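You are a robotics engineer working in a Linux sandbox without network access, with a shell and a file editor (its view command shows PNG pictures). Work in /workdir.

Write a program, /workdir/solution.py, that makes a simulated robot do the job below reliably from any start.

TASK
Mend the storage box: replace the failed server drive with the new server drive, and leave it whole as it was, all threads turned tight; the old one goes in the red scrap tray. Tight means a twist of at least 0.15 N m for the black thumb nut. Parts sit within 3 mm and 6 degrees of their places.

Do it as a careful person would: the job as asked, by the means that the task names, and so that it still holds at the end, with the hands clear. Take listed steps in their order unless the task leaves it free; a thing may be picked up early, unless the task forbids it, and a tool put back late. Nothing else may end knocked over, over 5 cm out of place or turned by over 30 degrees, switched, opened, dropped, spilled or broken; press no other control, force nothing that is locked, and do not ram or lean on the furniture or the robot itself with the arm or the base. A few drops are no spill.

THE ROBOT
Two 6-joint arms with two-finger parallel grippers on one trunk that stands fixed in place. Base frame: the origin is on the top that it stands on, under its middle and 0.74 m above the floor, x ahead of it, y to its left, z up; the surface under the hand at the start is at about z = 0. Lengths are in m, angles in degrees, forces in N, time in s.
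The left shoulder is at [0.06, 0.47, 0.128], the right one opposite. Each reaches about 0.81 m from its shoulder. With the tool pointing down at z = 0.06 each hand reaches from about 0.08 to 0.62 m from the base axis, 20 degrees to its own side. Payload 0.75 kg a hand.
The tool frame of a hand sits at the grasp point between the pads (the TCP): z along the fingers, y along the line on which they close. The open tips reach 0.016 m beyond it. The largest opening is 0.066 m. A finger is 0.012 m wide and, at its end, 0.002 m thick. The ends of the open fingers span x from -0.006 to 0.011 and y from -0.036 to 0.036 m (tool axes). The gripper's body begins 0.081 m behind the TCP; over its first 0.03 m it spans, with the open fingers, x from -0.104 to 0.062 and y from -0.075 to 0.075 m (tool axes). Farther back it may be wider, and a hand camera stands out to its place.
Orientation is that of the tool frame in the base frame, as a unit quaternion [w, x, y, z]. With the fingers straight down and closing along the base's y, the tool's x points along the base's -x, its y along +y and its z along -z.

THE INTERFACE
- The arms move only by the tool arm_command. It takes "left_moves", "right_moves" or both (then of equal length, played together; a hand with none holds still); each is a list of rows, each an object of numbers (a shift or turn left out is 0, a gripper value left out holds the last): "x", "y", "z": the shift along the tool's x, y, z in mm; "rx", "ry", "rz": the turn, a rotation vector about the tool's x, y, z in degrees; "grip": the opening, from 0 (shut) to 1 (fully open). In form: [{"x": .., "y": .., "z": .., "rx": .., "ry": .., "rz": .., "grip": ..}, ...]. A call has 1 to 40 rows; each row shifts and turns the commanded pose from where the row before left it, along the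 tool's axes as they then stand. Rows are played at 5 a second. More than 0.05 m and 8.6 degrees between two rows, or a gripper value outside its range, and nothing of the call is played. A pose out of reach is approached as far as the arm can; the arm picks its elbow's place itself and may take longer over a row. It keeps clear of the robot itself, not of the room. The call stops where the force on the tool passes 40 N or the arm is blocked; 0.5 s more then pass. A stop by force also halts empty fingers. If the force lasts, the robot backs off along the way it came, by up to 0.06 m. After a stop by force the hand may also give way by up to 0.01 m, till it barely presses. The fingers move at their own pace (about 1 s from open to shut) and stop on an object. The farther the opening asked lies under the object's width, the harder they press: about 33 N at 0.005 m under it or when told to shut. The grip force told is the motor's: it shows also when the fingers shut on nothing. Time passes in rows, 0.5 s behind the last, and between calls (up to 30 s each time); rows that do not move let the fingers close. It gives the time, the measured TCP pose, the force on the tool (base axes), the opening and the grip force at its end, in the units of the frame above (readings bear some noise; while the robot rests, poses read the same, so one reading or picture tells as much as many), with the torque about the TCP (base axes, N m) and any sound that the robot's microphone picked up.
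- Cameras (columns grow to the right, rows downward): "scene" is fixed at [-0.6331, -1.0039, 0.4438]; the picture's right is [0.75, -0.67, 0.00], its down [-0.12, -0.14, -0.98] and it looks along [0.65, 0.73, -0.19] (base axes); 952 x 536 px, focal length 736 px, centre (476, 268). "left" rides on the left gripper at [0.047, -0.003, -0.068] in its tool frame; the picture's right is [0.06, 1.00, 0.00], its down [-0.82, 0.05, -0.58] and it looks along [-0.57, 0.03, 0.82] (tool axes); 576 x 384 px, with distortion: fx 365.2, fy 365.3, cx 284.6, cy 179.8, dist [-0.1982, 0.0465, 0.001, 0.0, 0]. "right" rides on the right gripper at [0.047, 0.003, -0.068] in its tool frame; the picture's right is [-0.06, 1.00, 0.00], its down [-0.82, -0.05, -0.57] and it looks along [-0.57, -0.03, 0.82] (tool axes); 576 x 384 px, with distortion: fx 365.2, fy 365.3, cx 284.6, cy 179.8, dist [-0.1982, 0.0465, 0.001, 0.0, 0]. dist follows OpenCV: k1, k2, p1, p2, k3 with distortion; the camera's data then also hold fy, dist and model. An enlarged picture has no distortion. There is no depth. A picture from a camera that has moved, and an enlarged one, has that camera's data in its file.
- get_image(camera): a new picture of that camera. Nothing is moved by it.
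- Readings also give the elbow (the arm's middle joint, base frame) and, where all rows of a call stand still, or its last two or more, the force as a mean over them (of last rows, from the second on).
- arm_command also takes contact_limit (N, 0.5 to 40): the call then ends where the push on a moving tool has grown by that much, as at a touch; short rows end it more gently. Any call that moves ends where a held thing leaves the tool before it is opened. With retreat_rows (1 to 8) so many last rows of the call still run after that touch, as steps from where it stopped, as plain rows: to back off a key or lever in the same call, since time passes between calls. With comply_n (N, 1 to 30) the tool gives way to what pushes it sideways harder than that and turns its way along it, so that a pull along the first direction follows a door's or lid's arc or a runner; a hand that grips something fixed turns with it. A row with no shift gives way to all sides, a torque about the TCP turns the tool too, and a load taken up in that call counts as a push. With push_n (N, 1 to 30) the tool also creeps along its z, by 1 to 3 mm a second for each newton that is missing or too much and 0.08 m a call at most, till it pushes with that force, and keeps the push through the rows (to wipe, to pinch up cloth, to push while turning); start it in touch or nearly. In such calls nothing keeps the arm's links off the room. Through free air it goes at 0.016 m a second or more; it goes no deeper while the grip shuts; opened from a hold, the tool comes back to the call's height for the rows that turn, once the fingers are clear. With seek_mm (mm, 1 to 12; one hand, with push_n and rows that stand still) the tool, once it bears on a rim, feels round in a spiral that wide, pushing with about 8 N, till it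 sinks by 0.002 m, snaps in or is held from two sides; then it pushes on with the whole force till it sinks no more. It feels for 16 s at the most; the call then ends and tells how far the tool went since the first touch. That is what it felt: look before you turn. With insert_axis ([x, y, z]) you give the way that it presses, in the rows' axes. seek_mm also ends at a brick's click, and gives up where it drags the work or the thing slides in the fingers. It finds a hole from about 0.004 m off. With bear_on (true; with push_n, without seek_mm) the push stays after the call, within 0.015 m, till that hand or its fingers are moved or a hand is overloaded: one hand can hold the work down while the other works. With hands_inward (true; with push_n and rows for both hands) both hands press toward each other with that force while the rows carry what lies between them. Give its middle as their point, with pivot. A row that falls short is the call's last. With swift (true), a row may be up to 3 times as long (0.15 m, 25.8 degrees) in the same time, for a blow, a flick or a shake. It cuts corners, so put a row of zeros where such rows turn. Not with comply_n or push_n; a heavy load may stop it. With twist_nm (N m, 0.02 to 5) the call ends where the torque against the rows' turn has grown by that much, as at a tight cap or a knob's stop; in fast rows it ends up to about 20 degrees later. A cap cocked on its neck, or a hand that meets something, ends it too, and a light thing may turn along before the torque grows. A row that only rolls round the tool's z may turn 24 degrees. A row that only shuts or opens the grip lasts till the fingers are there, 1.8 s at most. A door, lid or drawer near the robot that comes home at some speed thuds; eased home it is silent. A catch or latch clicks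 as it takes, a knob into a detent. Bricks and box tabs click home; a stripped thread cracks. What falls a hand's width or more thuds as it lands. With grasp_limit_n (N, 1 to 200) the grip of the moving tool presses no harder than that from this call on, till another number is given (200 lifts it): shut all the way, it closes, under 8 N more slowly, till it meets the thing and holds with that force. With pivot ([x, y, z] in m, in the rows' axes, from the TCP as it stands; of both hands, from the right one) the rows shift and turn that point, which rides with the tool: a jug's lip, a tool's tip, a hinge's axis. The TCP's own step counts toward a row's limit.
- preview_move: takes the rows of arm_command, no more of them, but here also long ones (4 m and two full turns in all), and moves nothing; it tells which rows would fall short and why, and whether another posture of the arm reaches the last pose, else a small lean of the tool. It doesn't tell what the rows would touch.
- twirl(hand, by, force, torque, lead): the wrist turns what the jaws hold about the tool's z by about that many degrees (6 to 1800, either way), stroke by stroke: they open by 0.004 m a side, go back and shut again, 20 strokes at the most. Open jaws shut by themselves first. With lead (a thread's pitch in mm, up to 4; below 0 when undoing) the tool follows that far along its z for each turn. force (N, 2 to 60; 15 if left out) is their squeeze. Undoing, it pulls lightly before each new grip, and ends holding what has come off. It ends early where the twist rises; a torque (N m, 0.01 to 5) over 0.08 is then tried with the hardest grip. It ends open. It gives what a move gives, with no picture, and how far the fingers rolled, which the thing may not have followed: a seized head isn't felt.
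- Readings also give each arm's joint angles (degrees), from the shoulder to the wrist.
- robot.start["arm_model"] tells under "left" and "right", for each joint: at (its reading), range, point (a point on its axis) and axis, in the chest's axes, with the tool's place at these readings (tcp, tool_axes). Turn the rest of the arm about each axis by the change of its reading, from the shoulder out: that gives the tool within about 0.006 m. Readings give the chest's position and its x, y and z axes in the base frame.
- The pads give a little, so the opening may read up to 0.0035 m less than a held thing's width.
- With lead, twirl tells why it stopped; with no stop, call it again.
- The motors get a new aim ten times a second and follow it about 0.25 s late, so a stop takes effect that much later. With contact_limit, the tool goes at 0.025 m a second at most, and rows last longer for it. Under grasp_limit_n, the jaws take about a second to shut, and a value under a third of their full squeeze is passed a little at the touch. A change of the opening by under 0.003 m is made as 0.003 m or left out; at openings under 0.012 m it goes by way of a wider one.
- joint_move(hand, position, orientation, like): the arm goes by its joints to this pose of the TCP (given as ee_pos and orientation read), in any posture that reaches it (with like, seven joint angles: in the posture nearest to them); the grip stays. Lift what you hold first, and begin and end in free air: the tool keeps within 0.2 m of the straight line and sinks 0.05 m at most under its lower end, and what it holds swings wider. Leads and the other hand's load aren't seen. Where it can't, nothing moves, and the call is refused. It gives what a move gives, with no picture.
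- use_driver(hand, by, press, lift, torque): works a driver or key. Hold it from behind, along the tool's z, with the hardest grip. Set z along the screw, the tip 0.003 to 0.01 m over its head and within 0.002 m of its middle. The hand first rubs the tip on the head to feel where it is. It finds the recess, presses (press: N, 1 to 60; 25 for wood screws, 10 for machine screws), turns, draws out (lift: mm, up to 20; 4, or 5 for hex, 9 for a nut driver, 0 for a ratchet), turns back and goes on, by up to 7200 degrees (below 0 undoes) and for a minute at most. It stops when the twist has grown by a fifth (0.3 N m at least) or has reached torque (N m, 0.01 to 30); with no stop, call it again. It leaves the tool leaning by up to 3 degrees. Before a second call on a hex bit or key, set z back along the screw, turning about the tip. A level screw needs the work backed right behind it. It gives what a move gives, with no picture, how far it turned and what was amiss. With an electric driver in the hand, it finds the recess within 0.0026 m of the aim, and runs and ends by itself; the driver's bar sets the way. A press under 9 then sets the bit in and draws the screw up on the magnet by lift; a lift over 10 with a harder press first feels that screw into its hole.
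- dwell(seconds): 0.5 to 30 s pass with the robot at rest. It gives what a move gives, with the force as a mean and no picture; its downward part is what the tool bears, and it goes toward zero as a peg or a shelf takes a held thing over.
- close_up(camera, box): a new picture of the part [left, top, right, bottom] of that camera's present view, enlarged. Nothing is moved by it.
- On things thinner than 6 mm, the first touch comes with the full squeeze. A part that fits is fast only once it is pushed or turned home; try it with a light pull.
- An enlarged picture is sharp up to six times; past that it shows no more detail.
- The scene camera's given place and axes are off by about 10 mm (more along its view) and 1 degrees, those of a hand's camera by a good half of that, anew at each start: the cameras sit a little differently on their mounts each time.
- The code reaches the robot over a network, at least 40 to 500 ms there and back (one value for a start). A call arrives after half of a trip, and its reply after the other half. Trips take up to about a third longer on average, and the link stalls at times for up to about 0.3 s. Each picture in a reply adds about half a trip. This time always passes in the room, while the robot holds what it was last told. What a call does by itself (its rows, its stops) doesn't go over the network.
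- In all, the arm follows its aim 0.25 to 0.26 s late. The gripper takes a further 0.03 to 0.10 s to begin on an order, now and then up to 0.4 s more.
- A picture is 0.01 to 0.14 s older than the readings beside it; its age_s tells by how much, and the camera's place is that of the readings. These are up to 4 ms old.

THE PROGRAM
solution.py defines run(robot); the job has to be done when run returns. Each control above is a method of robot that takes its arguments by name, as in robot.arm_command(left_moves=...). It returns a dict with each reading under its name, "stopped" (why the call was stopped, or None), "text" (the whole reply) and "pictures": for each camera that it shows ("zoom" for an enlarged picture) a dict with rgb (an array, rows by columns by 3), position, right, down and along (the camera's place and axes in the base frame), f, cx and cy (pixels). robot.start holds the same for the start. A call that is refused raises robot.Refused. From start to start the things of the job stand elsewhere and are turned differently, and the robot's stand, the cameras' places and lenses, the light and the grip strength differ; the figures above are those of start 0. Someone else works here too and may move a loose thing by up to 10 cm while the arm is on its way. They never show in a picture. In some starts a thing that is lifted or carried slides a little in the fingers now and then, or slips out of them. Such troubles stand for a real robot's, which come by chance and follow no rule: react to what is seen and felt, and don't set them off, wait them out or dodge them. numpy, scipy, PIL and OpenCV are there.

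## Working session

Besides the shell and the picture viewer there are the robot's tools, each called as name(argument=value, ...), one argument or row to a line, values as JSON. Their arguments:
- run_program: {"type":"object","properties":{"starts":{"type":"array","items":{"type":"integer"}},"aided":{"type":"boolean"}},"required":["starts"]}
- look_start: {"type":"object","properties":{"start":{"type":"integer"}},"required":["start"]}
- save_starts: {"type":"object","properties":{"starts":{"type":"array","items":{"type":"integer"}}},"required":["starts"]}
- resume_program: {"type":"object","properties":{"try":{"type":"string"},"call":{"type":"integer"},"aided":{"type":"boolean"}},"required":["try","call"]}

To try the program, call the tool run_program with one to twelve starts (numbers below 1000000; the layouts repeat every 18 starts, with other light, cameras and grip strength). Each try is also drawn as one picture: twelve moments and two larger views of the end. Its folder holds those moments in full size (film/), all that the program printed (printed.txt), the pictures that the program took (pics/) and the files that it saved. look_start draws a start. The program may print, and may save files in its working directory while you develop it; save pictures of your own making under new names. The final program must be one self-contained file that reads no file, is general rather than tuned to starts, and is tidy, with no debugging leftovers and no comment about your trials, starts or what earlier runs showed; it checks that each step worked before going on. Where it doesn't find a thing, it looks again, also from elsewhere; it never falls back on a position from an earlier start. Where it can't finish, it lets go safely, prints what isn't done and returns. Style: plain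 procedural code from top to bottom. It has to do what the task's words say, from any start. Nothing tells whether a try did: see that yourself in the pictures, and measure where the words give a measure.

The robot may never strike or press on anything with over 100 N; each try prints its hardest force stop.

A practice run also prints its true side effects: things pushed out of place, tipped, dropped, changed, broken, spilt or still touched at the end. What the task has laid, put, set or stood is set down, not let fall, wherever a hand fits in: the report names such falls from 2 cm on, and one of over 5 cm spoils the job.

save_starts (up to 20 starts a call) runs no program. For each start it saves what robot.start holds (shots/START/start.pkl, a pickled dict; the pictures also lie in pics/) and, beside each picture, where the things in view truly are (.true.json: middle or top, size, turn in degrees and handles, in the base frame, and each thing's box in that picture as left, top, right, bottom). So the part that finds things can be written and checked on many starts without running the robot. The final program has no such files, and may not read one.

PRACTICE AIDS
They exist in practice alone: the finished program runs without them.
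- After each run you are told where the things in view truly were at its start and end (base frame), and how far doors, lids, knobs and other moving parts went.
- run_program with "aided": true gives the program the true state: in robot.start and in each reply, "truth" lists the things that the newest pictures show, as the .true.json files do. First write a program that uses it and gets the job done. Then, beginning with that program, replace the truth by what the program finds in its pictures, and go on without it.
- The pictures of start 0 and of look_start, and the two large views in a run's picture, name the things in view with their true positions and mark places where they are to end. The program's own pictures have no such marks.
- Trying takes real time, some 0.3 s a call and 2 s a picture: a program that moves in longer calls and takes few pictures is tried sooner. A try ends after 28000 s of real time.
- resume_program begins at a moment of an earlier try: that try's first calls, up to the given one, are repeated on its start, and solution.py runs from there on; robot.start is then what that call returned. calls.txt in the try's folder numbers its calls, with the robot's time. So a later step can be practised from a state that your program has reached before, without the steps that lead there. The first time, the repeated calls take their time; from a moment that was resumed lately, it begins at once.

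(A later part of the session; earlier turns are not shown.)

```bash
cd /workdir; cat dev/p8_skills.py
```

```text
# ---------------------------------------------------------------- looking

def survey(shift=0.0):
    """Take pictures all over the table from high above it."""
    pics = []
    for hand in SIDE:
        for k, (x, y) in enumerate(((0.26 - shift, 0.46), (0.38, 0.22 + shift), (0.16 + shift, 0.1))):
            for turn in (-135, -45, 45, 135)[::(-1)**k]:
                swing(hand, [upright(hand, [x, y * SIDE[hand], 0.32], turn + 600 * shift)], FULL_OPENING)
                pics.append(picture(hand))
        swing(hand, [rest_pose(hand)])
    return pics


def middle_of(name):
    """The middle of a part's upper half, and the distance from which it fits well into a picture."""
    corners = lattice(assembly(name), 1)
    low, high = corners.min(0), corners.max(0)
    return apply(where(name), low + (high - low) * [0.5, 0.5, 0.75]), 0.16 + 0.4 * (high - low)[:2].max()


def look_at(hand, name, earlier=(), faces=0):
    """A picture of a part from where the hand sees most of it, and from another side than the earlier pictures.

    With faces, views along the part's x are preferred: they show the drives' labels.
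    """
    if not riders(OTHER[hand]):
        park(OTHER[hand])
    target, distance = middle_of(name)
    sides = [unit(inv(pic["eye"])[:3, 3] - target) for pic in earlier if pic["hand"] == hand]

    def worth(T):
        side = unit((T @ S[hand]["mount"])[:3, 3] - target)
        new = min([0.8] + [np.linalg.norm(side - other) for other in sides])
        return edges_from(hand, T, name) * new * (1 + faces * (side @ where(name)[:3, 0])**2)

    poses = viewpoints(hand, target, distance, (-15, 5, 25))
    if not poses:
        return []
    travel(hand, max(poses, key=worth), FULL_OPENING)
    return [picture(hand)]


def nearer_hands(name):
    return sorted(SIDE, key=lambda hand: np.linalg.norm(where(name)[:3, 3] - shoulder(hand)))


def locate(name, hand=None):
    """Find a part where it was last seen, else round about there, else anywhere on the table."""
    hand = hand or nearer_hands(name)[0]
    seated = S["parts"][name]["owner"] == "chassis"
    name = "chassis" if seated else name
    loosen(name, [3, 3, 0.2, 0.1, 0.1, 2])
    pics = []
    for looker in (hand, hand, OTHER[hand]):
        new = look_at(looker, name, pics)
        pics += new
        if new and (see(new[0], name, 0.72) or len(pics) > 1 and identify(name, pics, (0,))):
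            return
    for looker in SIDE:
        park(looker)
    if not identify(name, pics + survey(), (0,)):
        raise Trouble("the %s can't be found" % name)


def watch(hand, name):
    """Bring the other hand to where it sees both the box and the part that is held over it, from the side."""
    other, target = OTHER[hand], apply(where("chassis"), [0, 0, 0.14])

    def worth(T):
        across = abs(unit((T @ S[other]["mount"])[:3, 3] - target) @ where("chassis")[:3, 1])
        return edges_from(other, T, name) * edges_from(other, T, "chassis")**0.5 * (0.1 + across**2)

    poses = viewpoints(other, target, 0.27, (10, 25, 40, 55))
    if poses:
        travel(other, max(poses, key=worth), FULL_OPENING)
    return [hand] + [other] * bool(poses)


def check_hold(name, hands):
    """Measure anew how a part sits in the fingers; the cameras of these hands look at it, and at the box if it is near."""
    hand = S["parts"][name]["owner"]
    pics = [picture(looker) for looker in hands]
    near = np.linalg.norm(where(name)[:2, 3] - where("chassis")[:2, 3]) < 0.12
    before = best = (-1, S["x"], S["P"])
    for slip, trust in ((0.7, 1), (4, 0.96)):
        S["x"], S["P"] = before[1].copy(), before[2].copy()
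        give(name, hand, slip)
        matched = trust * sum(found["count"] for found in [see(pic, name, 0.6) for pic in pics] if found)
        if matched > best[0]:
            best = (matched, S["x"], S["P"])
    S["x"], S["P"] = best[1:]
    loosen("chassis", [0.4, 0.4, 0, 0, 0, 0.15])
    for pic in pics if near else ():
        see(pic, "chassis", 0.6)


def give(name, hand, slip):
    """Allow for a held part having slid in the plane of the pads, and turned about the line between them."""
    k, T = S["block"][name], S["parts"][name]["pose"]
    ways = np.array([offset(T, nudge(e) @ T) for e in np.diag([1, 0.1, 1, 0.15, 1.5, 0.15]) * 0.01]) * 100 * slip
    S["P"][np.ix_(k, k)] += ways.T @ ways


# ---------------------------------------------------------------- taking and setting down

def carrying(name, pose):
    """The tool pose that puts a held part at a pose."""
    return pose @ inv(S["parts"][name]["pose"] @ nudge(value(name)))


def reach_for(hand, name, hold):
    """Bring the open fingers round a part, looking on the way."""
    def grasp(height=0.0):
        return raised(where(name) @ hold, height)

    park(OTHER[hand])
    seated = S["parts"][name]["owner"] == "chassis"
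    travel(hand, lifted(hand, grasp(), grasp()[2, 3] + 0.05), GRIP[name]["opening"])
    for height in (0.022, 0, None):
        pic = picture(hand)
        loosen("chassis" if seated else name, [1, 1, 0, 0, 0, 0.5])
        if not any([seated and see(pic, "chassis"), see(pic, name, 0.6)]):
            raise Trouble("the %s isn't where it was" % name)
        if height is not None:
            line(hand, grasp(height), 8)
            settle(hand, lambda: grasp(height), [1, 1, 2 if height else 1, 0.7, 0.7, 1], tries=5)


def close_on(hand, name):
    width = set_grip(hand, 0)
    if abs(width - GRIP[name]["width"]) > 0.004:
        set_grip(hand, GRIP[name]["opening"])
        raise Trouble("the fingers didn't close on the " + name)


def pick(hand, name, hold):
    """Take a part and lift it clear of where it was."""
    seated = S["parts"][name]["owner"] == "chassis"
    reach_for(hand, name, hold)
    close_on(hand, name)
    hand_to(name, hand, [0.4, 0.4, 0.4, 0.4, 0.4, 0.4])
    start = where(hand)
    for height in (0.015, 0.02, 0.025):
        line(hand, raised(start, height), 5, free=False)
        if gap(where(hand), start)[2] > 7:
            break
    else:
        line(hand, start, 5, free=False)
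        let_go(hand, name, "chassis" if seated else None)
        raise Trouble("the %s doesn't come free" % name)
    line(hand, raised(start, GRIP[name]["lift"] if seated else 0.04), 5)
    check_hold(name, [hand])


def let_go(hand, name, owner=None):
    """Open the fingers and draw them straight up off a part."""
    hand_to(name, owner, [0.7, 0.7, 1, 0.5, 0.5, 0.5])
    set_grip(hand, GRIP[name]["opening"])
    line(hand, lifted(hand, where(hand), where(hand)[2, 3] + 0.045), 8)


def set_down(hand, name, pose):
    travel(hand, carrying(name, raised(pose, 0.04)))
    check_hold(name, [hand])
    line(hand, carrying(name, raised(pose, 0.008)), 8)
    settle(hand, lambda: carrying(name, raised(pose, 0.008)), [3, 3, 1.5, 0.8, 0.8, 3], tries=4)
    line(hand, carrying(name, raised(pose, -0.0015)), 3, free=False, contact_limit=12)
    let_go(hand, name)
    put(name, flat(*where(name)[:2, 3], heading(where(name)), pose[2, 3]), [1.5, 1.5, 0.5, 0.2, 0.2, 1])
    see(picture(hand), name)


def lay_aside(hand, name, goals=()):
    set_down(hand, name, free_spot(hand, name, goals))


def fetch(name, goals):
    """Take a part with a hand that reaches one of the goals(), if need be by way of the table; gives hand and goal."""
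    for _ in range(2):
        choice = choose_grasp(name, where(name), goals())
        locate(name, choice and choice[0])
        choice = choose_grasp(name, where(name), goals())
        if choice:
            pick(choice[0], name, choice[1])
            return choice[0], choice[2]
        choice = choose_grasp(name, where(name))
        if not choice:
            break
        pick(choice[0], name, choice[1])
        lay_aside(choice[0], name, goals())
    raise Trouble("the %s is out of reach" % name)


def seat_of(name, height=0.0):
    return where("chassis") @ raised(S["seat"][name], height)


def off_seat(name):
    """How far a part lies from its seat."""
    return offset(seat_of(name), where(name))


def feel_about(hand, T, force, width):
    """Lean on what lies under the tool pose T and rub to and fro, so that a hole finds its rod."""
    out = unit((T[:3, 3] - shoulder(hand)) * [1, 1, 0])
    side, lean = np.cross([0, 0, 1], out), leaning_on(hand, [0, 0, -force])
    path = [readings_for(hand, T), readings_for(hand, T) + lean]
    for k in range(1, 33):
        shift = min(1, k / 8) * np.sin(k * np.pi / 2) * out + np.interp(k, [0, 8, 24, 32], [0, 1, -1, 0]) * side
        path.append(readings_for(hand, frame(width * shift) @ T) + lean)
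    play(hand, path, free=False)


# ---------------------------------------------------------------- the steps of the job

def take_off(name):
    """Lift the hood, the fan bridge or the clamp bar off the rods and lay it on the table."""
    if S["parts"][name]["owner"] != "chassis":
        return locate(name)
    hand, _ = fetch(name, tuple)
    lay_aside(hand, name)


def put_on(name):
    """Thread the clamp bar, the fan bridge or the hood onto the rods and let it down to its seat."""
    hand, _ = fetch(name, lambda: [seat_of(name)])
    tips, holes = ON_RODS[name], [[s * ROD, 0, 0.155 - S["seat"][name][2, 3] - ON_RODS[name]] for s in BOTH]

    def over(height):
        return carrying(name, seat_of(name, height))

    def sunk():
        return 0.155 - apply(inv(where("chassis")) @ where(name), holes)[:, 2].max()

    travel(hand, over(GRIP[name]["lift"]))
    lookers = watch(hand, name)
    check_hold(name, lookers)
    settle(hand, lambda: over(GRIP[name]["lift"]), [2, 2, 5, 1, 1, 0.7], tries=4)
    for attempt in range(6):
        line(hand, over(tips + 0.005), 6, free=False)
        check_hold(name, lookers)
        settle(hand, lambda: over(tips + 0.003), [0.8, 0.8, 1.5, 0.6, 0.4, 0.3], tries=6)
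        feel_about(hand, over(tips), 2.5 + 0.3 * attempt, 0.002 + 0.0004 * attempt)
        line(hand, over(tips - 0.003), 2, free=False)
        check_hold(name, lookers)
        if sunk() > 0.0015:
            break
    else:
        line(hand, over(GRIP[name]["lift"]), 6, free=False)
        park(OTHER[hand])
        raise Trouble("the %s doesn't go onto the rods" % name)
    line(hand, over(-0.001), 3, free=False, contact_limit=12)
    let_go(hand, name, "chassis")
    confirm_seat(name, lookers)


def confirm_seat(name, lookers):
    """Check that a part has come all the way down, where rods or guides centre it; from then on it counts as seated."""
    loosen(name, [1, 1, 2, 1, 1, 0.5])
    loosen("chassis", [1, 1, 0, 0, 0, 0.4])
    pics = [picture(looker) for looker in lookers]
    seen = [(see(pic, "chassis"), see(pic, name, 0.6))[1] for pic in pics]
    if not any(seen) or (np.abs(off_seat(name)) > [6, 6, 2.5, 2, 1.5, 3]).any():
        raise Trouble("the %s isn't in its place" % name)
    absorb("chassis", name, ORIGIN, S["seat"][name], np.diag([1, 1, 1, 1, 1, 4.0]))
    put(name, S["seat"][name], SEATED, "chassis")


def grip_nut(hand, name, turn):
    """Turn the open fingers back round a nut, till the wrist stands at turn, and shut them on it."""
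    def grasp():
        return upright(hand, apply(where(name), [0, 0, GRIP[name]["height"]]), turn)

    set_grip(hand, 0.036)
    roll(hand, S[hand]["q"][5] * SIDE[hand] - readings_for(hand, grasp())[5] * SIDE[hand])
    settle(hand, grasp, [0.8, 0.8, 1, 0.6, 0.6, 6], tries=5)
    close_on(hand, name)


def turn_nut(hand, name, turn, pause=0):
    torque = roll(hand, turn, pause)
    part = S["parts"][name]
    part["pose"] = raised(part["pose"], -PITCH * turn / 360)
    part["pose"][2, 3] = np.clip(part["pose"][2, 3], 0.151, 0.156)
    if abs(S[hand]["width"] - GRIP[name]["width"]) > 0.004:
        raise Trouble("the fingers have come off the " + name)
    return torque


def comes_off(hand):
    """Pull lightly at a nut, again and again; one that its thread still holds is left as it was."""
    start, q = where(hand), S[hand]["q"]
    for force in (2, 2, 3, 3, 3):
        rise = gap(where(hand), start)[2] / 1000
        play(hand, [readings_for(hand, raised(start, rise + 0.0015)) + leaning_on(hand, [0, 0, force])], free=False)
        trace('pull', force, gap(where(hand), start)[:3], S["reply"][hand + "_contact_force"])
        if gap(where(hand), start)[2] > 3.5:
            return True
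    play(hand, [q], free=False)
    return False


def reach_for_nut(name, turn):
    """Bring a hand round a nut that is on its rod; gives that hand."""
    choice = choose_grasp(name, where(name))
    locate(name, choice and choice[0])
    choice = choose_grasp(name, where(name))
    if not choice:
        raise Trouble("the %s is out of reach" % name)
    grasp = upright(choice[0], apply(where(name), [0, 0, GRIP[name]["height"]]), turn)
    reach_for(choice[0], name, inv(where(name)) @ grasp)
    return choice[0]


def unscrew(name):
    """Undo a thumb nut and lay it on the table."""
    if S["parts"][name]["owner"] != "chassis":
        return locate(name)
    hand = reach_for_nut(name, -STROKE / 2)
    for stroke in range(16):
        grip_nut(hand, name, -STROKE / 2)
        turn_nut(hand, name, -STROKE)
        if S["parts"][name]["pose"][2, 3] > 0.1545 and comes_off(hand):
            break
    else:
        raise Trouble("the %s doesn't come off" % name)
    put(name, inv(raised(downward(ORIGIN, 0), GRIP[name]["height"])), [1, 0.3, 1, 0.5, 0.5, 0], hand)
    line(hand, raised(where(hand), GRIP[name]["lift"]), 5)
    lay_aside(hand, name)


def start_nut(name):
    """Set a thumb nut on its rod and turn it till the thread holds it; gives the hand that is still on it."""
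    hand, _ = fetch(name, lambda: [seat_of(name) @ flat(0, 0, yaw) for yaw in range(0, 360, 60)])

    def over(height):
        T = upright(hand, seat_of(name, 0.006 + height)[:3, 3], STROKE / 2)
        return frame(-T[:3, :3] @ (inv(where(hand)) @ where(name))[:3, 3]) @ T

    travel(hand, over(0.02))
    for attempt in range(5):
        check_hold(name, [hand])
        line(hand, over(0.004), 5)
        settle(hand, lambda: over(0.003), [0.6, 0.6, 1.5, 0.6, 0.6, 6], tries=6)
        line(hand, over(0), free=False)
        play(hand, [readings_for(hand, over(-0.0005)) + leaning_on(hand, [0, 0, -3])], free=False)
        trace('nut down', off_seat(name), S["reply"][hand + "_contact_force"])
        if attempt:
            feel_about(hand, over(-0.0005), 3, 0.001 + 0.0005 * attempt)
        roll(hand, STROKE)
        if not comes_off(hand):
            put(name, raised(S["seat"][name], 0.0045), SEATED, "chassis")
            return hand
        line(hand, raised(where(hand), 0.012), 5)
        swing(hand, [over(0.015)])
    raise Trouble("the %s doesn't take the thread" % name)


def screw_on(name):
    """Put a thumb nut on its rod and turn it till the twist has risen enough over that of the free thread."""
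    hand = reach_for_nut(name, STROKE / 2) if S["parts"][name]["owner"] == "chassis" else start_nut(name)
    running = S["running"].setdefault((hand, name), [])
    for stroke in range(12):
        grip_nut(hand, name, STROKE / 2)
        turned, rises = 0, [0]
        while turned < STROKE:
            step = 100 if S["parts"][name]["pose"][2, 3] > 0.1522 else 30 if max(rises) < 0.06 else 10
            step = min(step, STROKE - turned)
            twist, turned = turn_nut(hand, name, step, 2), turned + step
            running += [min(twist, 0.15)] * (len(running) < 12)
            rises.append(twist - np.median(running))
            trace('twist %s %d %d %.2f %.2f w %.4f' % (name, stroke, turned, twist, rises[-1], S[hand]["width"]))
            if np.mean(rises[-2:]) > TIGHT or rises[-1] > TIGHT + 0.08:
                set_grip(hand, GRIP[name]["opening"])
                line(hand, raised(where(hand), 0.04), 8)
                return confirm_seat(name, [hand])
            if rises[-1] < max(rises) - 0.12 and max(rises) > 0.15:  # the fingers slide: grip anew
                break
    raise Trouble("the %s doesn't get tight" % name)


def find_failed_drive():
    """Tell the bay of the drive with the red stripe, and which way the drives' labels face."""
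    pics, stripe = [], [[0, y, 0.1] for y in np.linspace(-0.025, 0.025, 9)]
    for hand in nearer_hands("chassis") * 3:
        for pic in look_at(hand, "chassis", pics, 20 * bool(pics)):
            see(pic, "chassis")
            pics.append(dict(pic, eye=inv(where(hand + " camera"))))
        red = [count_colour(pics, apply(where(bay), stripe), "red")[1].sum() for bay in BAYS]
        label = dark_share(BAYS[0], -1, pics) - dark_share(BAYS[-1], 1, pics)
        trace('red', red, 'label', label)
        if sorted(red)[-1] > 6 + 2 * sorted(red)[-2] and abs(label) > 0.25:
            break
    else:
        raise Trouble("the failed drive can't be told from the others")
    for bay in BAYS:
        S["seat"][bay] = SEAT[bay] @ flat(0, 0, 180 * (label < 0))
        put(bay, S["seat"][bay], SEATED, "chassis")
    bay = BAYS[int(np.argmax(red))]
    del S["parts"][bay]
    S["seat"]["old drive"] = S["seat"]["new drive"] = S["seat"][bay]
    put("old drive", S["seat"][bay], SEATED, "chassis")


def tray_spots():
    return [where("tray") @ flat(x, y, yaw, 0.004)
            for x, y in ((0, 0), (-0.02, -0.035), (-0.02, 0.035), (0.02, -0.035), (0.02, 0.035)) for yaw in range(0, 360, 45)]


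def scrap_old_drive():
    """Pull the failed drive and stand it in the tray."""
    locate("tray")
    hand, spot = fetch("old drive", tray_spots)
    spot = inv(where("tray")) @ spot
    travel(hand, carrying("old drive", where("tray") @ raised(spot, 0.05)))
    if not see(picture(hand), "tray", 0.6):
        raise Trouble("the tray isn't where it was")
    set_down(hand, "old drive", where("tray") @ spot)


def fit_new_drive():
    """Slide the new drive into the empty bay and press it home."""
    name = "new drive"
    hand, _ = fetch(name, lambda: [seat_of(name)])

    def over(height):
        return carrying(name, seat_of(name, height))

    travel(hand, over(GRIP[name]["lift"]))
    lookers = watch(hand, name)
    heights = [GRIP[name]["lift"], 0.065]
    for attempt in range(5):
        for height in heights:
            line(hand, over(height), 8, free=False)
            check_hold(name, lookers)
            settle(hand, lambda: over(height), [1, 1, 4, 0.7, 0.7, 1], [0, 0, 0.1], tries=5)
        S["heard"] = ""
        line(hand, over(0.002), 5, free=False, contact_limit=12 + 2 * attempt)
        if off_seat(name)[2] < 6:
            break
        heights = [off_seat(name)[2] / 1000 + 0.006]
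    else:
        line(hand, over(GRIP[name]["lift"]), 6, free=False)
        raise Trouble("the new drive doesn't go into its bay")
    for force in (12, 18, 24, 30, 35, 40):
        stopped = play(hand, [readings_for(hand, over(0)) + leaning_on(hand, [0, 0, -share * force]) for share in (0.5, 1, 1)], free=False)
        trace('push', force, off_seat(name), S["reply"][hand + "_contact_force"], S["heard"])
        if S["heard"] or stopped:
            break
    snapped = bool(S["heard"])
    line(hand, over(0), free=False)
    let_go(hand, name, "chassis")
    confirm_seat(name, lookers)
    if not snapped:
        raise Trouble("the new drive hasn't snapped home")
```

```bash
cd /workdir; cat dev/p9_job.py; cat dev/devaid.py; cat dev/core.py; cat dev/stub.py
```

```text
def get_ready():
    """Raise the hands, and learn how each camera sees its own fingers."""
    for hand in SIDE:
        line(hand, raised(where(hand), max(0.32 - where(hand)[2, 3], 0.005)))
        swing(hand, [rest_pose(hand)])
        for opening in (0.03, FULL_OPENING):
            set_grip(hand, opening)
            pic = picture(hand)
            see_fingers(pic)
        if pic["rgb"].mean((0, 1)).max() < 15:
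            raise Trouble("the %s camera shows nothing" % hand)
        S[hand]["lens"] = dict(pic, hidden=finger_mask(pic, pic["eye"] @ where(hand), FULL_OPENING))
        S[hand]["black"] = np.median(pic["rgb"][S[hand]["lens"]["hidden"] > 0], 0).astype(np.float32)


def find_things():
    """Find the box, the tray and the new drive, and map what else stands on the table."""
    put("chassis", flat(9, 9, -90), FIXED)
    for name in ("hood",) + NUTS:
        put(name, SEAT[name], SEATED, "chassis")
    pics, missing = [], {"chassis": 0, "tray": 0, "new drive": 0.004}
    for shift in (0, 0.04, -0.04):
        pics += survey(shift)
        missing = {name: foot for name, foot in missing.items() if not identify(name, pics, (foot,))}
        if not missing:
            break
    else:
        raise Trouble("can't find: " + ", ".join(missing))
    put("holder", raised(where("new drive"), -0.004), FIXED)
    S["heights"] = survey_heights(pics, {"chassis": 0.04, "tray": 0.02, "holder": 0.03})
    for hand in nearer_hands("new drive") * 2:
        label = dark_share("new drive", -1, pics) - dark_share("new drive", 1, pics)
        if abs(label) > 0.25:
            break
        pics += look_at(hand, "new drive", pics, 20)
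    put("new drive", where("new drive") @ flat(0, 0, 180 * (label < 0)), [3, 3, 0.5, 0.5, 0.5, 2])
    close = []
    for hand in ["left"] * 3 + ["right"] * 3:
        for pic in look_at(hand, "chassis", close):
            see(pic, "chassis", 0.7)
            close.append(pic)


def uncover(*names):
    for name in names:
        put(name, SEAT[name], SEATED, "chassis")


def free_hands():
    """Set down whatever a hand still holds, and draw both hands back."""
    for hand in sorted(SIDE, key=lambda hand: len(riders(hand))):
        for name in riders(hand):
            lay_aside(hand, name)
        if S[hand]["width"] < 0.06:
            set_grip(hand, S[hand]["width"] + 0.008)
        park(hand)


STEPS = [("getting ready", get_ready), ("finding the things", find_things),
         ("undoing the left nut", unscrew, "left nut"), ("undoing the right nut", unscrew, "right nut"),
         ("taking off the hood", take_off, "hood"), ("", uncover, "bridge", "bar", *BAYS),
         ("taking off the fan bridge", take_off, "bridge"), ("taking off the clamp bar", take_off, "bar"),
         ("finding the failed drive", find_failed_drive), ("scrapping the failed drive", scrap_old_drive),
         ("fitting the new drive", fit_new_drive), ("putting on the clamp bar", put_on, "bar"),
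         ("putting on the fan bridge", put_on, "bridge"), ("putting on the hood", put_on, "hood"),
         ("tightening the left nut", screw_on, "left nut"), ("tightening the right nut", screw_on, "right nut"),
         ("drawing back the hands", free_hands)]


def attempt(step, *args):
    """Do a step, starting it over with free hands after a trouble; tells whether it got done."""
    for again in range(4):
        try:
            if again:
                free_hands()
            step(*args)
            return True
        except (Trouble, S["robot"].Refused) as trouble:
            print("Trouble:", trouble)
    return False


def run(robot):
    begin(robot)
    for k, (title, step, *args) in enumerate(STEPS):
        if not attempt(step, *args):
            attempt(free_hands)
            print("Not done:", ", ".join(title for title, *_ in STEPS[k:] if title))
            return
    print("The box is mended.")
np.set_printoptions(precision=1,suppress=True,linewidth=200)
import traceback
DEV=dict(n=0,calls=0,truth={},base='',time=0,depth=0,live=False)
def trace(*a):
    if DEV['live']:
        with open('trace.txt','a') as f: print(' '*DEV['depth']+'',*a,file=f)
    else: print(*a)
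class Spy:
    def __init__(s,r): s.r=r; s.start=r.start; s.Refused=r.Refused; note_truth(r.start); DEV['live']=True
    def __getattr__(s,k):
        f=getattr(s.r,k)
        def g(**kw):
            r=f(**kw); DEV['calls']+=1; note_truth(r)
            if 'time' in r:
                DEV['time']=r['time']
                extra=r['text'].split('chest axes')[1].split('\n',1)[1:]
                if r.get('stopped'): trace('[%d STOPPED] %s'%(DEV['calls'],r['stopped']))
                if extra and 'mean' not in extra[0][:40] and 'head pan' not in extra[0][:40] or extra and 'heard' in extra[0]: trace('[%d %s] %s'%(DEV['calls'],k,extra[0].replace('\n',' | ')[:330]))
            return r
        return g
def note_truth(r):
    if r.get('truth'): DEV['truth']=r['truth']
HEAVY=('robot','reply','heights')
def state(full=False):
    st={k:v for k,v in S.items() if k not in(('robot','reply') if full else HEAVY)}
    for h in SIDE:
        if h in st and not full: st[h]={k:v for k,v in st[h].items() if k!='lens'}
        elif h in st and 'lens' in st[h]: st[h]=dict(st[h],lens={k:v for k,v in st[h]['lens'].items() if k not in('channels','colours','fits')})
    return copy.deepcopy(st)
def checkpoint(tag):
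    take_reply(S['robot'].dwell(seconds=0.5))
    pickle.dump((state(True),dict(DEV)),open('ck_%d.pkl'%DEV['calls'],'wb')); trace('CHECKPOINT',tag,'call',DEV['calls'],'time',DEV['time'])
def restore(robot,run,call):
    st,dv=pickle.load(open('/workdir/runs/%s/ck_%d.pkl'%(run,call),'rb')); S.clear(); S.update(st); DEV.update(dv); DEV['n']=0; DEV['calls']=call; DEV['depth']=0
    if robot is not None: S['robot']=Spy(robot); take_reply(robot.start)
    else: DEV['live']=False
_picture=picture
def picture(hand,box=None):
    pic=_picture(hand,box); DEV['n']+=1; pic['n']=DEV['n']
    p={k:v for k,v in pic.items() if k not in('rgb','hidden','colours','channels')}; p['png']=cv2.imencode('.png',pic['rgb'])[1]
    pickle.dump((p,state(),DEV['truth']),open('pic%03d.pkl'%DEV['n'],'wb')); return pic
def loadpic(run,n,keep_state=False):
    p,st,tr=pickle.load(open('/workdir/runs/%s/pic%03d.pkl'%(run,n),'rb')); p['rgb']=cv2.imdecode(p.pop('png'),1)
    if not keep_state: S.clear(); S.update(st); DEV['truth']=tr
    p['hidden']=finger_mask(p,inv(where(p['hand']+' camera'))@where(p['hand']),st[p['hand']]['width']); return p
_match=match
def match(*a):
    DEV['last']=f=_match(*a); return f
_measure=measure
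def measure(pic,name,edges_at,centre,least):
    T=inv(where(pic['hand']+' camera'))@where(name); r=_measure(pic,name,edges_at,centre,least); f=DEV['last']
    if f is None: trace('pic',pic.get('n'),name,'no edges')
    else:
        trace('pic',pic.get('n'),pic['hand'][0],name,'%.2f n%d'%(f['score'],f['count']),offset(T,f['pose'],centre),'' if r else 'REJECTED')
        pic.setdefault('fits',{})[name]=f
        if DEV['live']: cv2.imwrite('fit%03d.jpg'%pic['n'],overlay(pic)[:,:,::-1])
    return r
def overlay(pic,sc=1,g=1):
    im=cv2.resize((255*(pic['rgb']/255.)**g).astype(np.uint8),None,fx=sc,fy=sc,interpolation=cv2.INTER_CUBIC)
    for f in pic.get('fits',{}).values():
        for u,ok in zip(f['pixels'],f['good']):
            cv2.circle(im,tuple(int(a) for a in np.round(((u+.5)*sc-.5)*4)),3,(0,255,0) if ok else (255,0,255),-1,cv2.LINE_AA,2)
    return im
def truth(name):
    return [t for t in DEV['truth'] if name in t['name'] and 'centre' in t]
def spread(name):
    k=S['block'][name]; return np.sqrt(S['P'][k,k])
def brief(a):
    if isinstance(a,np.ndarray) and a.shape==(4,4): return '(%.0f %.0f %.0f y%.0f t%.0f)'%(*a[:3,3]*1000,heading(a),np.degrees(np.arccos(min(1,abs(a[2,2])))))
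    if isinstance(a,(str,bool,int,np.bool_)) or a is None: return str(a)
    if isinstance(a,float): return '%.4g'%a
    if isinstance(a,tuple) and len(a)<4: return ' '.join(map(brief,a))
    if isinstance(a,np.ndarray) and a.size<7: return str(a)
    return '.'
def logged(name,after=None):
    f=globals()[name]
    def g(*a,**k):
        if not DEV['live']: return f(*a,**k)
        if not after: trace('>',name,*map(brief,a),'#%d'%DEV['calls'])
        DEV['depth']+=1
        try: r=f(*a,**k)
        finally: DEV['depth']-=1
        if after: trace('=',name,*[brief(x) for x in a[:2]],'->',brief(r),after(*a),'#%d'%DEV['calls'])
        return r
    globals()[name]=g
def feel(h): return 'F%s w%.1f'%(np.array(S['reply'][h+'_contact_force']),S[h]['width']*1000)
for _n in 'locate pick set_down fetch watch reach_for let_go confirm_seat identify survey free_hands start_nut'.split(): logged(_n)
logged('travel',lambda h,T,*a:str(gap(where(h),T)[:3])+' '+feel(h))
logged('line',lambda h,T,*a:str(gap(where(h),T)[:3])+' '+feel(h))
logged('settle',lambda h,G,*a:str(gap(where(h),G())))
logged('feel_about',lambda h,T,*a:str(gap(where(h),T))+' '+feel(h))
logged('comes_off',lambda h:feel(h))
logged('close_on',lambda h,n:feel(h))
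logged('choose_grasp',lambda *a:'')
logged('free_spot',lambda *a:'')
logged('check_hold',lambda n,*a:'off seat '+str(off_seat(n)) if n in S['seat'] else '')
def save_ck(): pickle.dump((state(True),dict(DEV)),open('ck_%d.pkl'%DEV['calls'],'wb'))
def wrap_step(k,title,step):
    def g(*args):
        trace('==== STEP',k,title,'#%d t%.0f'%(DEV['calls'],DEV['time'])); DEV['step']=k
        try: step(*args)
        except (Trouble,S['robot'].Refused) as e:
            print('step',k,'#%d'%DEV['calls'],end=' '); trace('TROUBLE',e); compare('trouble'); save_ck(); raise
        if title: compare('step'); save_ck(); trace('CHECKPOINT call',DEV['calls'])
    return g
STEPS=[(t,wrap_step(k,t,f),*a) for k,(t,f,*a) in enumerate(STEPS)]
job=run
def run_steps(first=0,last=99):
    for title,step,*args in STEPS[first:last]:
        if not attempt(step,*args): return print('gave up',title)

TRUE={'chassis':('chassis',.0785),'hood':('hood',.056),'bridge':('bridge',.009),'bar':('clamp bar',.007),'tray':('tray',.0175),'old drive':('failed',.05),'new drive':('new server',.05),'left nut':('thumb',.0075),'right nut':('thumb',.0075)}
def compare(tag):
    r=S['robot'].get_image(camera='scene'); cv2.imwrite('scene%04d_%s.jpg'%(DEV['calls'],tag),r['pictures']['scene']['rgb'][:,:,::-1]); out=[]
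    for n,(key,z) in TRUE.items():
        if n in S['parts'] and truth(key):
            c=apply(where(n),[0,0,z]); t=min(truth(key),key=lambda t:np.linalg.norm(t['centre']-c)); d=(c-t['centre'])*1000
            out.append('%s%s%s'%(n,np.round(d).astype(int),' TILT%d'%t['tilt'] if t['tilt']>3 else '')+(' at %s'%t['centre'] if np.abs(d).max()>14 else ''))
    trace('TRUTH',tag,' '.join(out))
# development loader: all pN files in one namespace, plus logging and checkpoints
import glob as _g, pickle, os, sys, time, copy
for _f in sorted(_g.glob('/workdir/dev/p[0-9]_*.py')): exec(compile(open(_f).read(),_f,'exec'))
exec(compile(open('/workdir/dev/devaid.py').read(),'devaid.py','exec'))
import sys; sys.path.insert(0,'/workdir/dev')
from core import *
def run(robot):
    job(Spy(robot))
```

```bash
cd /workdir; cat dev/p3_see.py dev/p4_filter.py
```

```text
# ---------------------------------------------------------------- matching models to pictures

def project(pic, points):
    x, y = points[..., 0] / points[..., 2], points[..., 1] / points[..., 2]
    if pic.get("dist") is not None:
        k1, k2, p1, p2 = pic["dist"][:4]
        r2 = x * x + y * y
        g = 1 + k1 * r2 + k2 * r2 * r2
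        x, y = x * g + 2 * p1 * x * y + p2 * (r2 + 2 * x * x), y * g + p1 * (r2 + 2 * y * y) + 2 * p2 * x * y
    return np.stack([pic["f"] * x + pic["cx"], pic.get("fy", pic["f"]) * y + pic["cy"]], -1)


def in_view(pic, points, border=3):
    """The pixels of points given in camera axes, and which of them the picture shows."""
    ahead = (points[..., 2] > 0.02) & (np.hypot(points[..., 0], points[..., 1]) < 1.3 * points[..., 2])
    u = project(pic, np.where(ahead[..., None], points, [0, 0, 1.0]))
    size = np.array(pic["rgb"].shape[1::-1])
    seen = ahead & (u > border).all(-1) & (u < size - 1 - border).all(-1)
    u = np.clip(u, 0, size - 1)
    if "hidden" in pic:
        seen &= pic["hidden"][u[..., 1].astype(int), u[..., 0].astype(int)] == 0
    return u, seen


def cast(solids, eye, rays):
    """Where rays from eye first meet the solids, with the number of the solid and the face that they meet."""
    reach, which, face = np.full(len(rays), np.inf), np.full(len(rays), -1), np.full(len(rays), -1)
    rays = np.where(np.abs(rays) < 1e-9, 1e-9, rays)
    for k, (_, g, _) in enumerate(solids):
        if len(g) == 6:
            a, b = (g[:3] - eye) / rays, (g[3:] - eye) / rays
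            near = np.minimum(a, b)
            enter, leave, side = near.max(1), np.maximum(a, b).min(1), near.argmax(1)
        else:
            e = eye[:2] - g[:2]
            square, along = rays[:, 0]**2 + rays[:, 1]**2, rays[:, :2] @ e
            root = along * along - square * (e @ e - g[2]**2)
            half = np.sqrt(np.maximum(root, 0))
            a, b = (g[3] - eye[2]) / rays[:, 2], (g[4] - eye[2]) / rays[:, 2]
            cap, wall = np.minimum(a, b), (-along - half) / square
            enter, side = np.maximum(cap, wall), np.where(cap > wall, 2, 3)
            leave = np.where(root > 0, np.minimum(np.maximum(a, b), (half - along) / square), -np.inf)
        hit = (enter < leave) & (enter > 0) & (enter < reach)
        reach[hit], which[hit], face[hit] = enter[hit], k, side[hit]
    return reach, which, face


def tones(solids):
    return np.array([TONE[colour] for _, _, colour in solids] + [TONE["table"]])


def outline(solids, eye, focal):
    """Points about five pixels apart along all edges of the solids, and their directions."""
    points, ways = [], []

    def count(middle, length, least):
        return int(np.clip(length * focal / max(np.linalg.norm(middle - eye), 0.04) / 5, least, 150))

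    def add_line(p, q):
        n = count((p + q) / 2, np.linalg.norm(q - p), 1)
        points.append(p + np.outer((np.arange(n) + 0.5) / n, q - p))
        ways.append(np.tile(unit(q - p), (n, 1)))

    for kind, g, _ in solids:
        if kind == "box":
            for a, i, j in itertools.product(range(3), (0, 3), (0, 3)):
                p = g[:3].copy()
                p[a - 1], p[a - 2] = g[(a - 1) % 3 + i], g[(a - 2) % 3 + j]
                add_line(p, p + np.eye(3)[a] * (g[a + 3] - g[a]))
        for z in {"cylinder": g[3:], "disc": g[4:]}.get(kind, ()):
            t = np.linspace(0, 2 * np.pi, count(np.r_[g[:2], z], 8 * g[2], 10), endpoint=False)
            points.append(np.c_[g[0] + g[2] * np.cos(t), g[1] + g[2] * np.sin(t), 0 * t + z])
            ways.append(np.c_[-np.sin(t), np.cos(t), 0 * t])
        if kind == "cylinder":
            e = eye[:2] - g[:2]
            for s in (1, -1):
                t = np.arctan2(e[1], e[0]) + s * np.arccos(min(1, g[2] / np.linalg.norm(e)))
                flank = g[:2] + g[2] * np.array([np.cos(t), np.sin(t)])
                add_line(np.r_[flank, g[3]], np.r_[flank, g[4]])
    return np.vstack(points), np.vstack(ways)


def pixels(pic, T, points, ways):
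    """The pixels of edge points, and the directions across the edges."""
    u = project(pic, apply(T, points))
    t = unit(project(pic, apply(T, points + 1e-4 * ways)) - u)
    return u, np.c_[-t[:, 1], t[:, 0]]


def visible_edges(pic, solids, T, others):
    """The edge points that should show, with the sense of their contrast and their weight."""
    eye = inv(T)[:3, 3]
    points, ways = outline(solids, eye, pic["f"])
    seen = in_view(pic, apply(T, points))[1]
    points, ways = points[seen], ways[seen]
    Q = apply(T, points)
    across = np.c_[pixels(pic, T, points, ways)[1], 0 * Q[:, 0]] * Q[:, 2:] * 1.2 / pic["f"]
    rays = np.vstack([Q, Q - across, Q + across])
    reach, which, face = cast(solids, eye, rays @ T[:3, :3])
    tone = tones(solids)[which]
    for more, pose in others:
        reach2, which, face2 = cast(more, inv(pose)[:3, 3], rays @ pose[:3, :3])
        hit = reach2 < reach
        reach[hit], tone[hit], face[hit] = reach2[hit], tones(more)[which[hit]], face2[hit] + 10
    depth = (np.minimum(reach, 99).reshape(3, -1) - 1) * np.linalg.norm(Q, axis=1)
    contrast, face = np.diff(tone.reshape(3, -1)[1:], axis=0)[0], face.reshape(3, -1)
    keep = (depth[0] > -0.0003) & ((contrast != 0) | (face[1] != face[2]) | (np.abs(depth[1] - depth[2]) > 0.004))
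    weight = np.where(contrast != 0, 1, 0.3) * np.linalg.norm(np.cross(ways, unit(points - eye)), axis=1)
    return points[keep], ways[keep], (np.sign(contrast) * (np.abs(contrast) > 0.33))[keep], weight[keep]


def edge_strength(pic, u, normals, sense, reach):
    """The strength of an edge at each half pixel along the normals."""
    if "channels" not in pic:
        r, g, b = cv2.split(cv2.GaussianBlur(pic["rgb"].astype(np.float32), (0, 0), 0.7))
        pic["channels"] = np.dstack([0.299 * r + 0.587 * g + 0.114 * b, g - (r + b) / 2, 0.7 * (r - b)])
    steps = np.arange(-reach - 1, reach + 1.01, 0.5)
    profile = 0
    for along in (-1.5, 0, 1.5):
        start = u + along * np.c_[normals[:, 1], -normals[:, 0]]
        xy = (start[:, None] + steps[None, :, None] * normals[:, None]).astype(np.float32)
        profile = profile + cv2.remap(pic["channels"], xy, None, cv2.INTER_CUBIC, borderMode=cv2.BORDER_REPLICATE) / 3
    slope = profile[:, 2:] - profile[:, :-2]
    return steps[1:-1], np.linalg.norm(slope, axis=2) * (slope[..., 0] * sense[:, None] >= 0)


def edge_candidates(pic, u, normals, sense, reach):
    """The places and the worth of the four strongest edges along each normal."""
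    steps, strength = edge_strength(pic, u, normals, sense, reach)
    a, b, c = strength[:, :-2], strength[:, 1:-1], strength[:, 2:]
    peak = np.where((b > a) & (b >= c) & (b > 2.5), b, 0)
    place = steps[1:-1] + 0.25 * (a - c) / np.minimum(a - 2 * b + c, -1e-6)
    best = np.argsort(-peak, axis=1)[:, :4]
    peak, place = np.take_along_axis(peak, best, 1), np.take_along_axis(place, best, 1)
    return np.where(peak > 0, place, 0), peak**2 / (peak**2 + 64)


def edge_jacobian(pic, T, points, normals, centre):
    u = project(pic, apply(T, points))
    moved = [project(pic, apply(T @ nudge(e, centre), points)) for e in np.eye(6) * 1e-3]
    return u, ((np.array(moved) - u) * normals).sum(2).T * 1e3


def coarse_match(pic, edges, T, centre, doubt):
    """Of many poses that the doubt allows, the one whose edges best meet those of the picture."""
    points, ways, sense, weight = edges
    u, normals = pixels(pic, T, points, ways)
    J = edge_jacobian(pic, T, points, normals, centre)[1] @ np.linalg.cholesky(doubt)
    _, spread, axes = np.linalg.svd(J / np.sqrt(len(J)), full_matrices=False)
    reach = int(min(4 * np.linalg.norm(spread) + 4, 90))
    steps, strength = edge_strength(pic, u, normals, sense, reach)
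    strength = (strength**2 / (strength**2 + 150)).astype(np.float32)
    rng, rows = np.random.default_rng(0), np.arange(len(u))
    best, scatter = np.zeros((1, 6)), np.full(6, 1.3)
    for blur in np.geomspace(max(spread[0] / 4, 1.5), 1.2, 4):
        smooth = cv2.GaussianBlur(strength, (int(blur * 6) * 2 + 1, 1), blur * 2) * weight[:, None]
        tries = np.vstack([best, best[rng.integers(len(best), size=2500)] + rng.normal(size=(2500, 6)) * scatter @ axes])
        column = np.clip(np.round((tries @ J.T - steps[0]) * 2).astype(int), 0, len(steps) - 1)
        worth = smooth[rows, column].sum(1) * (1 - 0.004 * (tries**2).sum(1))
        best, scatter = tries[np.argsort(-worth)[:25]], np.minimum(0.8, 1.2 * blur / (spread + 1e-6))
    return T @ nudge(np.linalg.cholesky(doubt) @ best[0], centre)


def match(pic, edges_at, expected, centre, doubt):
    """Fit a model's edges to a picture, starting from its expected pose in camera axes."""
    T, prior = expected, np.linalg.inv(doubt)
    edges = edges_at(T)
    if len(edges[0]) < 12:
        return None
    T = coarse_match(pic, edges, T, centre, doubt)
    for reach, width in ((8, 2.5), (4, 1.3), (3, 0.7)):
        points, ways, sense, weight = edges_at(T)
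        if len(points) < 12:
            return None
        start, normals = pixels(pic, T, points, ways)
        places, worth = edge_candidates(pic, start, normals, sense, reach)
        for _ in range(5):
            u, J = edge_jacobian(pic, T, points, normals, centre)
            miss = places - ((u - start) * normals).sum(1)[:, None]
            chance = worth * np.exp(-0.5 * (miss / width)**2)
            share = chance / (chance.sum(1, keepdims=True) + 0.15) * weight[:, None] / (6 * width**2)
            info, pull = (J.T * share.sum(1)) @ J, J.T @ (share * miss).sum(1)
            step = np.linalg.solve(info + prior, pull - prior @ offset(expected, T, centre))
            last, T = T, T @ nudge(step, centre)
    good = chance.max(1) > 0.15
    return {"pose": last, "info": info, "pull": pull, "score": (good * weight).sum() / weight.sum(),
            "count": (good * weight).sum(), "pixels": u, "good": good}


def finger_edges(pic, T, width):
    points, ways, sense = [], [], []
    for s in (1, -1):
        corners = FINGER * [1, s, 1] + [0, s * width / 2, 0]
        for p, q, shares in zip(corners, corners[1:], ((0.3, 0.95, 30), (0.2, 0.8, 8), (0.05, 0.95, 40))):
            points.append(p + np.outer(np.linspace(*shares), q - p))
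            ways.append(np.tile(unit(q - p), (shares[2], 1)))
            sense.append(np.full(shares[2], s))
    points, ways, sense = np.vstack(points), np.vstack(ways), np.concatenate(sense)
    seen = in_view({k: v for k, v in pic.items() if k != "hidden"}, apply(T, points))[1]
    return points[seen], ways[seen], sense[seen], np.ones(seen.sum())


def finger_mask(pic, T, width):
    mask = np.zeros(pic["rgb"].shape[:2], np.uint8)
    corners = np.vstack([FINGER, KNUCKLE, FINGER[:1]])
    rim = np.vstack([np.linspace(p, q, 12) for p, q in zip(corners, corners[1:])])
    for s in (1, -1):
        Q = apply(T, rim * [1, s, 1] + [0, s * width / 2, 0])
        Q[:, 2] = np.maximum(Q[:, 2], np.hypot(Q[:, 0], Q[:, 1]) / 1.5)
        cv2.fillPoly(mask, [np.round(project(pic, Q)).astype(np.int32)], 1)
    grow = 2 * int(pic["f"] / 73) + 1
    return cv2.dilate(mask, np.ones((grow, grow), np.uint8))


# ---------------------------------------------------------------- the filter
# Its blocks: for each arm the joints' offsets, their slack, their sag and the camera's mounting;
# for each part a nudge of its pose, which is given relative to its owner (a part, a hand or the table).

def add_block(name, spread, mean=0.0):
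    """Start a block of the filter afresh."""
    if name not in S["block"]:
        S["block"][name] = np.arange(len(S["x"]), len(S["x"]) + 6)
        S["x"], S["P"] = np.pad(S["x"], (0, 6)), np.pad(S["P"], (0, 6))
    k = S["block"][name]
    S["P"][k], S["P"][:, k], S["x"][k] = 0, 0, mean
    loosen(name, spread)


def loosen(name, spread):
    k = S["block"][name]
    S["P"][k, k] += np.square(spread)


def value(name):
    return S["x"][S["block"][name]]


def put(name, pose, spread, owner=None):
    """Enter a part at a pose relative to its owner."""
    add_block(name, spread)
    S["parts"][name] = {"pose": pose, "owner": owner}


def joint_error(hand, q):
    lever = np.sin(np.radians([0, q[1] + ELBOW_BEND, q[1] + q[2], 0, q[1] + q[2] + q[4], 0]))
    return value(hand + " offset") + value(hand + " slack") + value(hand + " sag") * lever


def where(name):
    """The believed pose of a part, of a hand, or of a hand's camera, in the base frame."""
    if name is None:
        return np.eye(4)
    if name in SIDE:
        q = S[name]["q"]
        return forward(name, q + joint_error(name, q))
    if name.endswith(" camera"):
        hand = name.split()[0]
        return where(hand) @ S[hand]["mount"] @ nudge(value(name))
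    part = S["parts"][name]
    return where(part["owner"]) @ part["pose"] @ nudge(value(name))


def blocks_of(name):
    if name is None:
        return set()
    if name in SIDE:
        return {name + " offset", name + " slack", name + " sag"}
    return {name} | blocks_of(name.split()[0] if name.endswith(" camera") else S["parts"][name]["owner"])


def relative(base, name, centre=ORIGIN):
    """The pose of name in base's axes, and its derivative by the filter's state."""
    T = inv(where(base)) @ where(name)
    J = np.zeros((6, len(S["x"])))
    for block in blocks_of(base) ^ blocks_of(name):
        for k in S["block"][block]:
            S["x"][k] += 1e-3
            J[:, k] = offset(T, inv(where(base)) @ where(name), centre) * 1e3
            S["x"][k] -= 1e-3
    return T, J


def absorb(base, name, centre, pose, info, pull=np.zeros(6)):
    """Take in a measurement of name in base's axes: a pose, its information and the fit's remaining pull."""
    before, P = S["x"].copy(), S["P"]
    for _ in range(3):
        T, J = relative(base, name, centre)
        gain = P @ J.T @ np.linalg.inv(np.eye(6) + info @ J @ P @ J.T)
        S["x"] = before + gain @ (pull + info @ (offset(T, pose, centre) + J @ (S["x"] - before)))
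    P = P - gain @ info @ J @ P
    S["P"] = (P + P.T) / 2


def hand_to(name, owner, spread):
    """Give a part another owner, where it stands."""
    T, J = relative(owner, name)
    k = S["block"][name]
    change = np.eye(len(S["x"]))
    change[k] = J
    S["P"], S["x"][k] = change @ S["P"] @ change.T, 0
    S["parts"][name] = {"pose": T, "owner": owner}
    loosen(name, spread)


def mask_picture(pic):
    """Mark what the fingers hide and what glare has wiped out."""
    hand = pic["hand"]
    glare = cv2.erode((pic["rgb"].min(2) > 248).astype(np.uint8), np.ones((5, 5)))
    pic["hidden"] = glare | finger_mask(pic, inv(where(hand + " camera")) @ where(hand), S[hand]["width"])


def picture(hand, box=None):
    if box is None:
        pic = dict(S["robot"].get_image(camera=hand)["pictures"][hand])
    else:
        pic = dict(S["robot"].close_up(camera=hand, box=[int(b) for b in box])["pictures"]["zoom"])
    pic.update(hand=hand, q=S[hand]["q"], eye=inv(where(hand + " camera")))
    mask_picture(pic)
    return pic


def measure(pic, name, edges_at, centre, least):
    """Match a model and, if the picture bears it out, let the filter learn from it."""
    camera = pic["hand"] + " camera"
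    T, J = relative(camera, name, centre)
    found = match(pic, edges_at, T, centre, 1.5 * J @ S["P"] @ J.T + np.diag(FIT_FLOOR**2 * 4))
    if found is None or found["score"] < least:
        return None
    depth = np.r_[DEPTH_FLOOR * 1000 * (centre - inv(T)[:3, 3]), 0, 0, 0]
    soften = np.linalg.inv(np.eye(6) + found["info"] @ (np.diag(FIT_FLOOR**2) + np.outer(depth, depth)))
    absorb(camera, name, centre, found["pose"], soften @ found["info"], soften @ found["pull"])
    return found


def see_fingers(pic):
    hand = pic["hand"]
    found = measure(pic, hand, lambda T: finger_edges(pic, T, S[hand]["width"]), ORIGIN, 0.6)
    mask_picture(pic)
    return found


def riders(name):
    """The parts that sit in their places on a part, or that a hand holds."""
    return [n for n, part in S["parts"].items() if part["owner"] == name]


def assembly(name):
    return MODEL[name] + [solid for n in riders(name) for solid in shifted(MODEL[n], inv(where(name)) @ where(n))]


def surroundings(hand, eye, name):
    """All that may hide a part from a hand's camera, or lie behind it."""
    others = [(MODEL[n], eye @ where(n)) for n, part in S["parts"].items() if name not in (n, part["owner"])]
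    return others + [(GRIPPER, eye @ where(OTHER[hand]))]


def see(pic, name, least=0.65):
    """Match a part, with all that sits in place on it, to a picture."""
    eye = inv(where(pic["hand"] + " camera"))
    solids, others = assembly(name), surroundings(pic["hand"], eye, name)
    points = visible_edges(pic, solids, eye @ where(name), others)[0]
    if len(points) < 12:
        return None
    return measure(pic, name, lambda T: visible_edges(pic, solids, T, others), points.mean(0), least)
```

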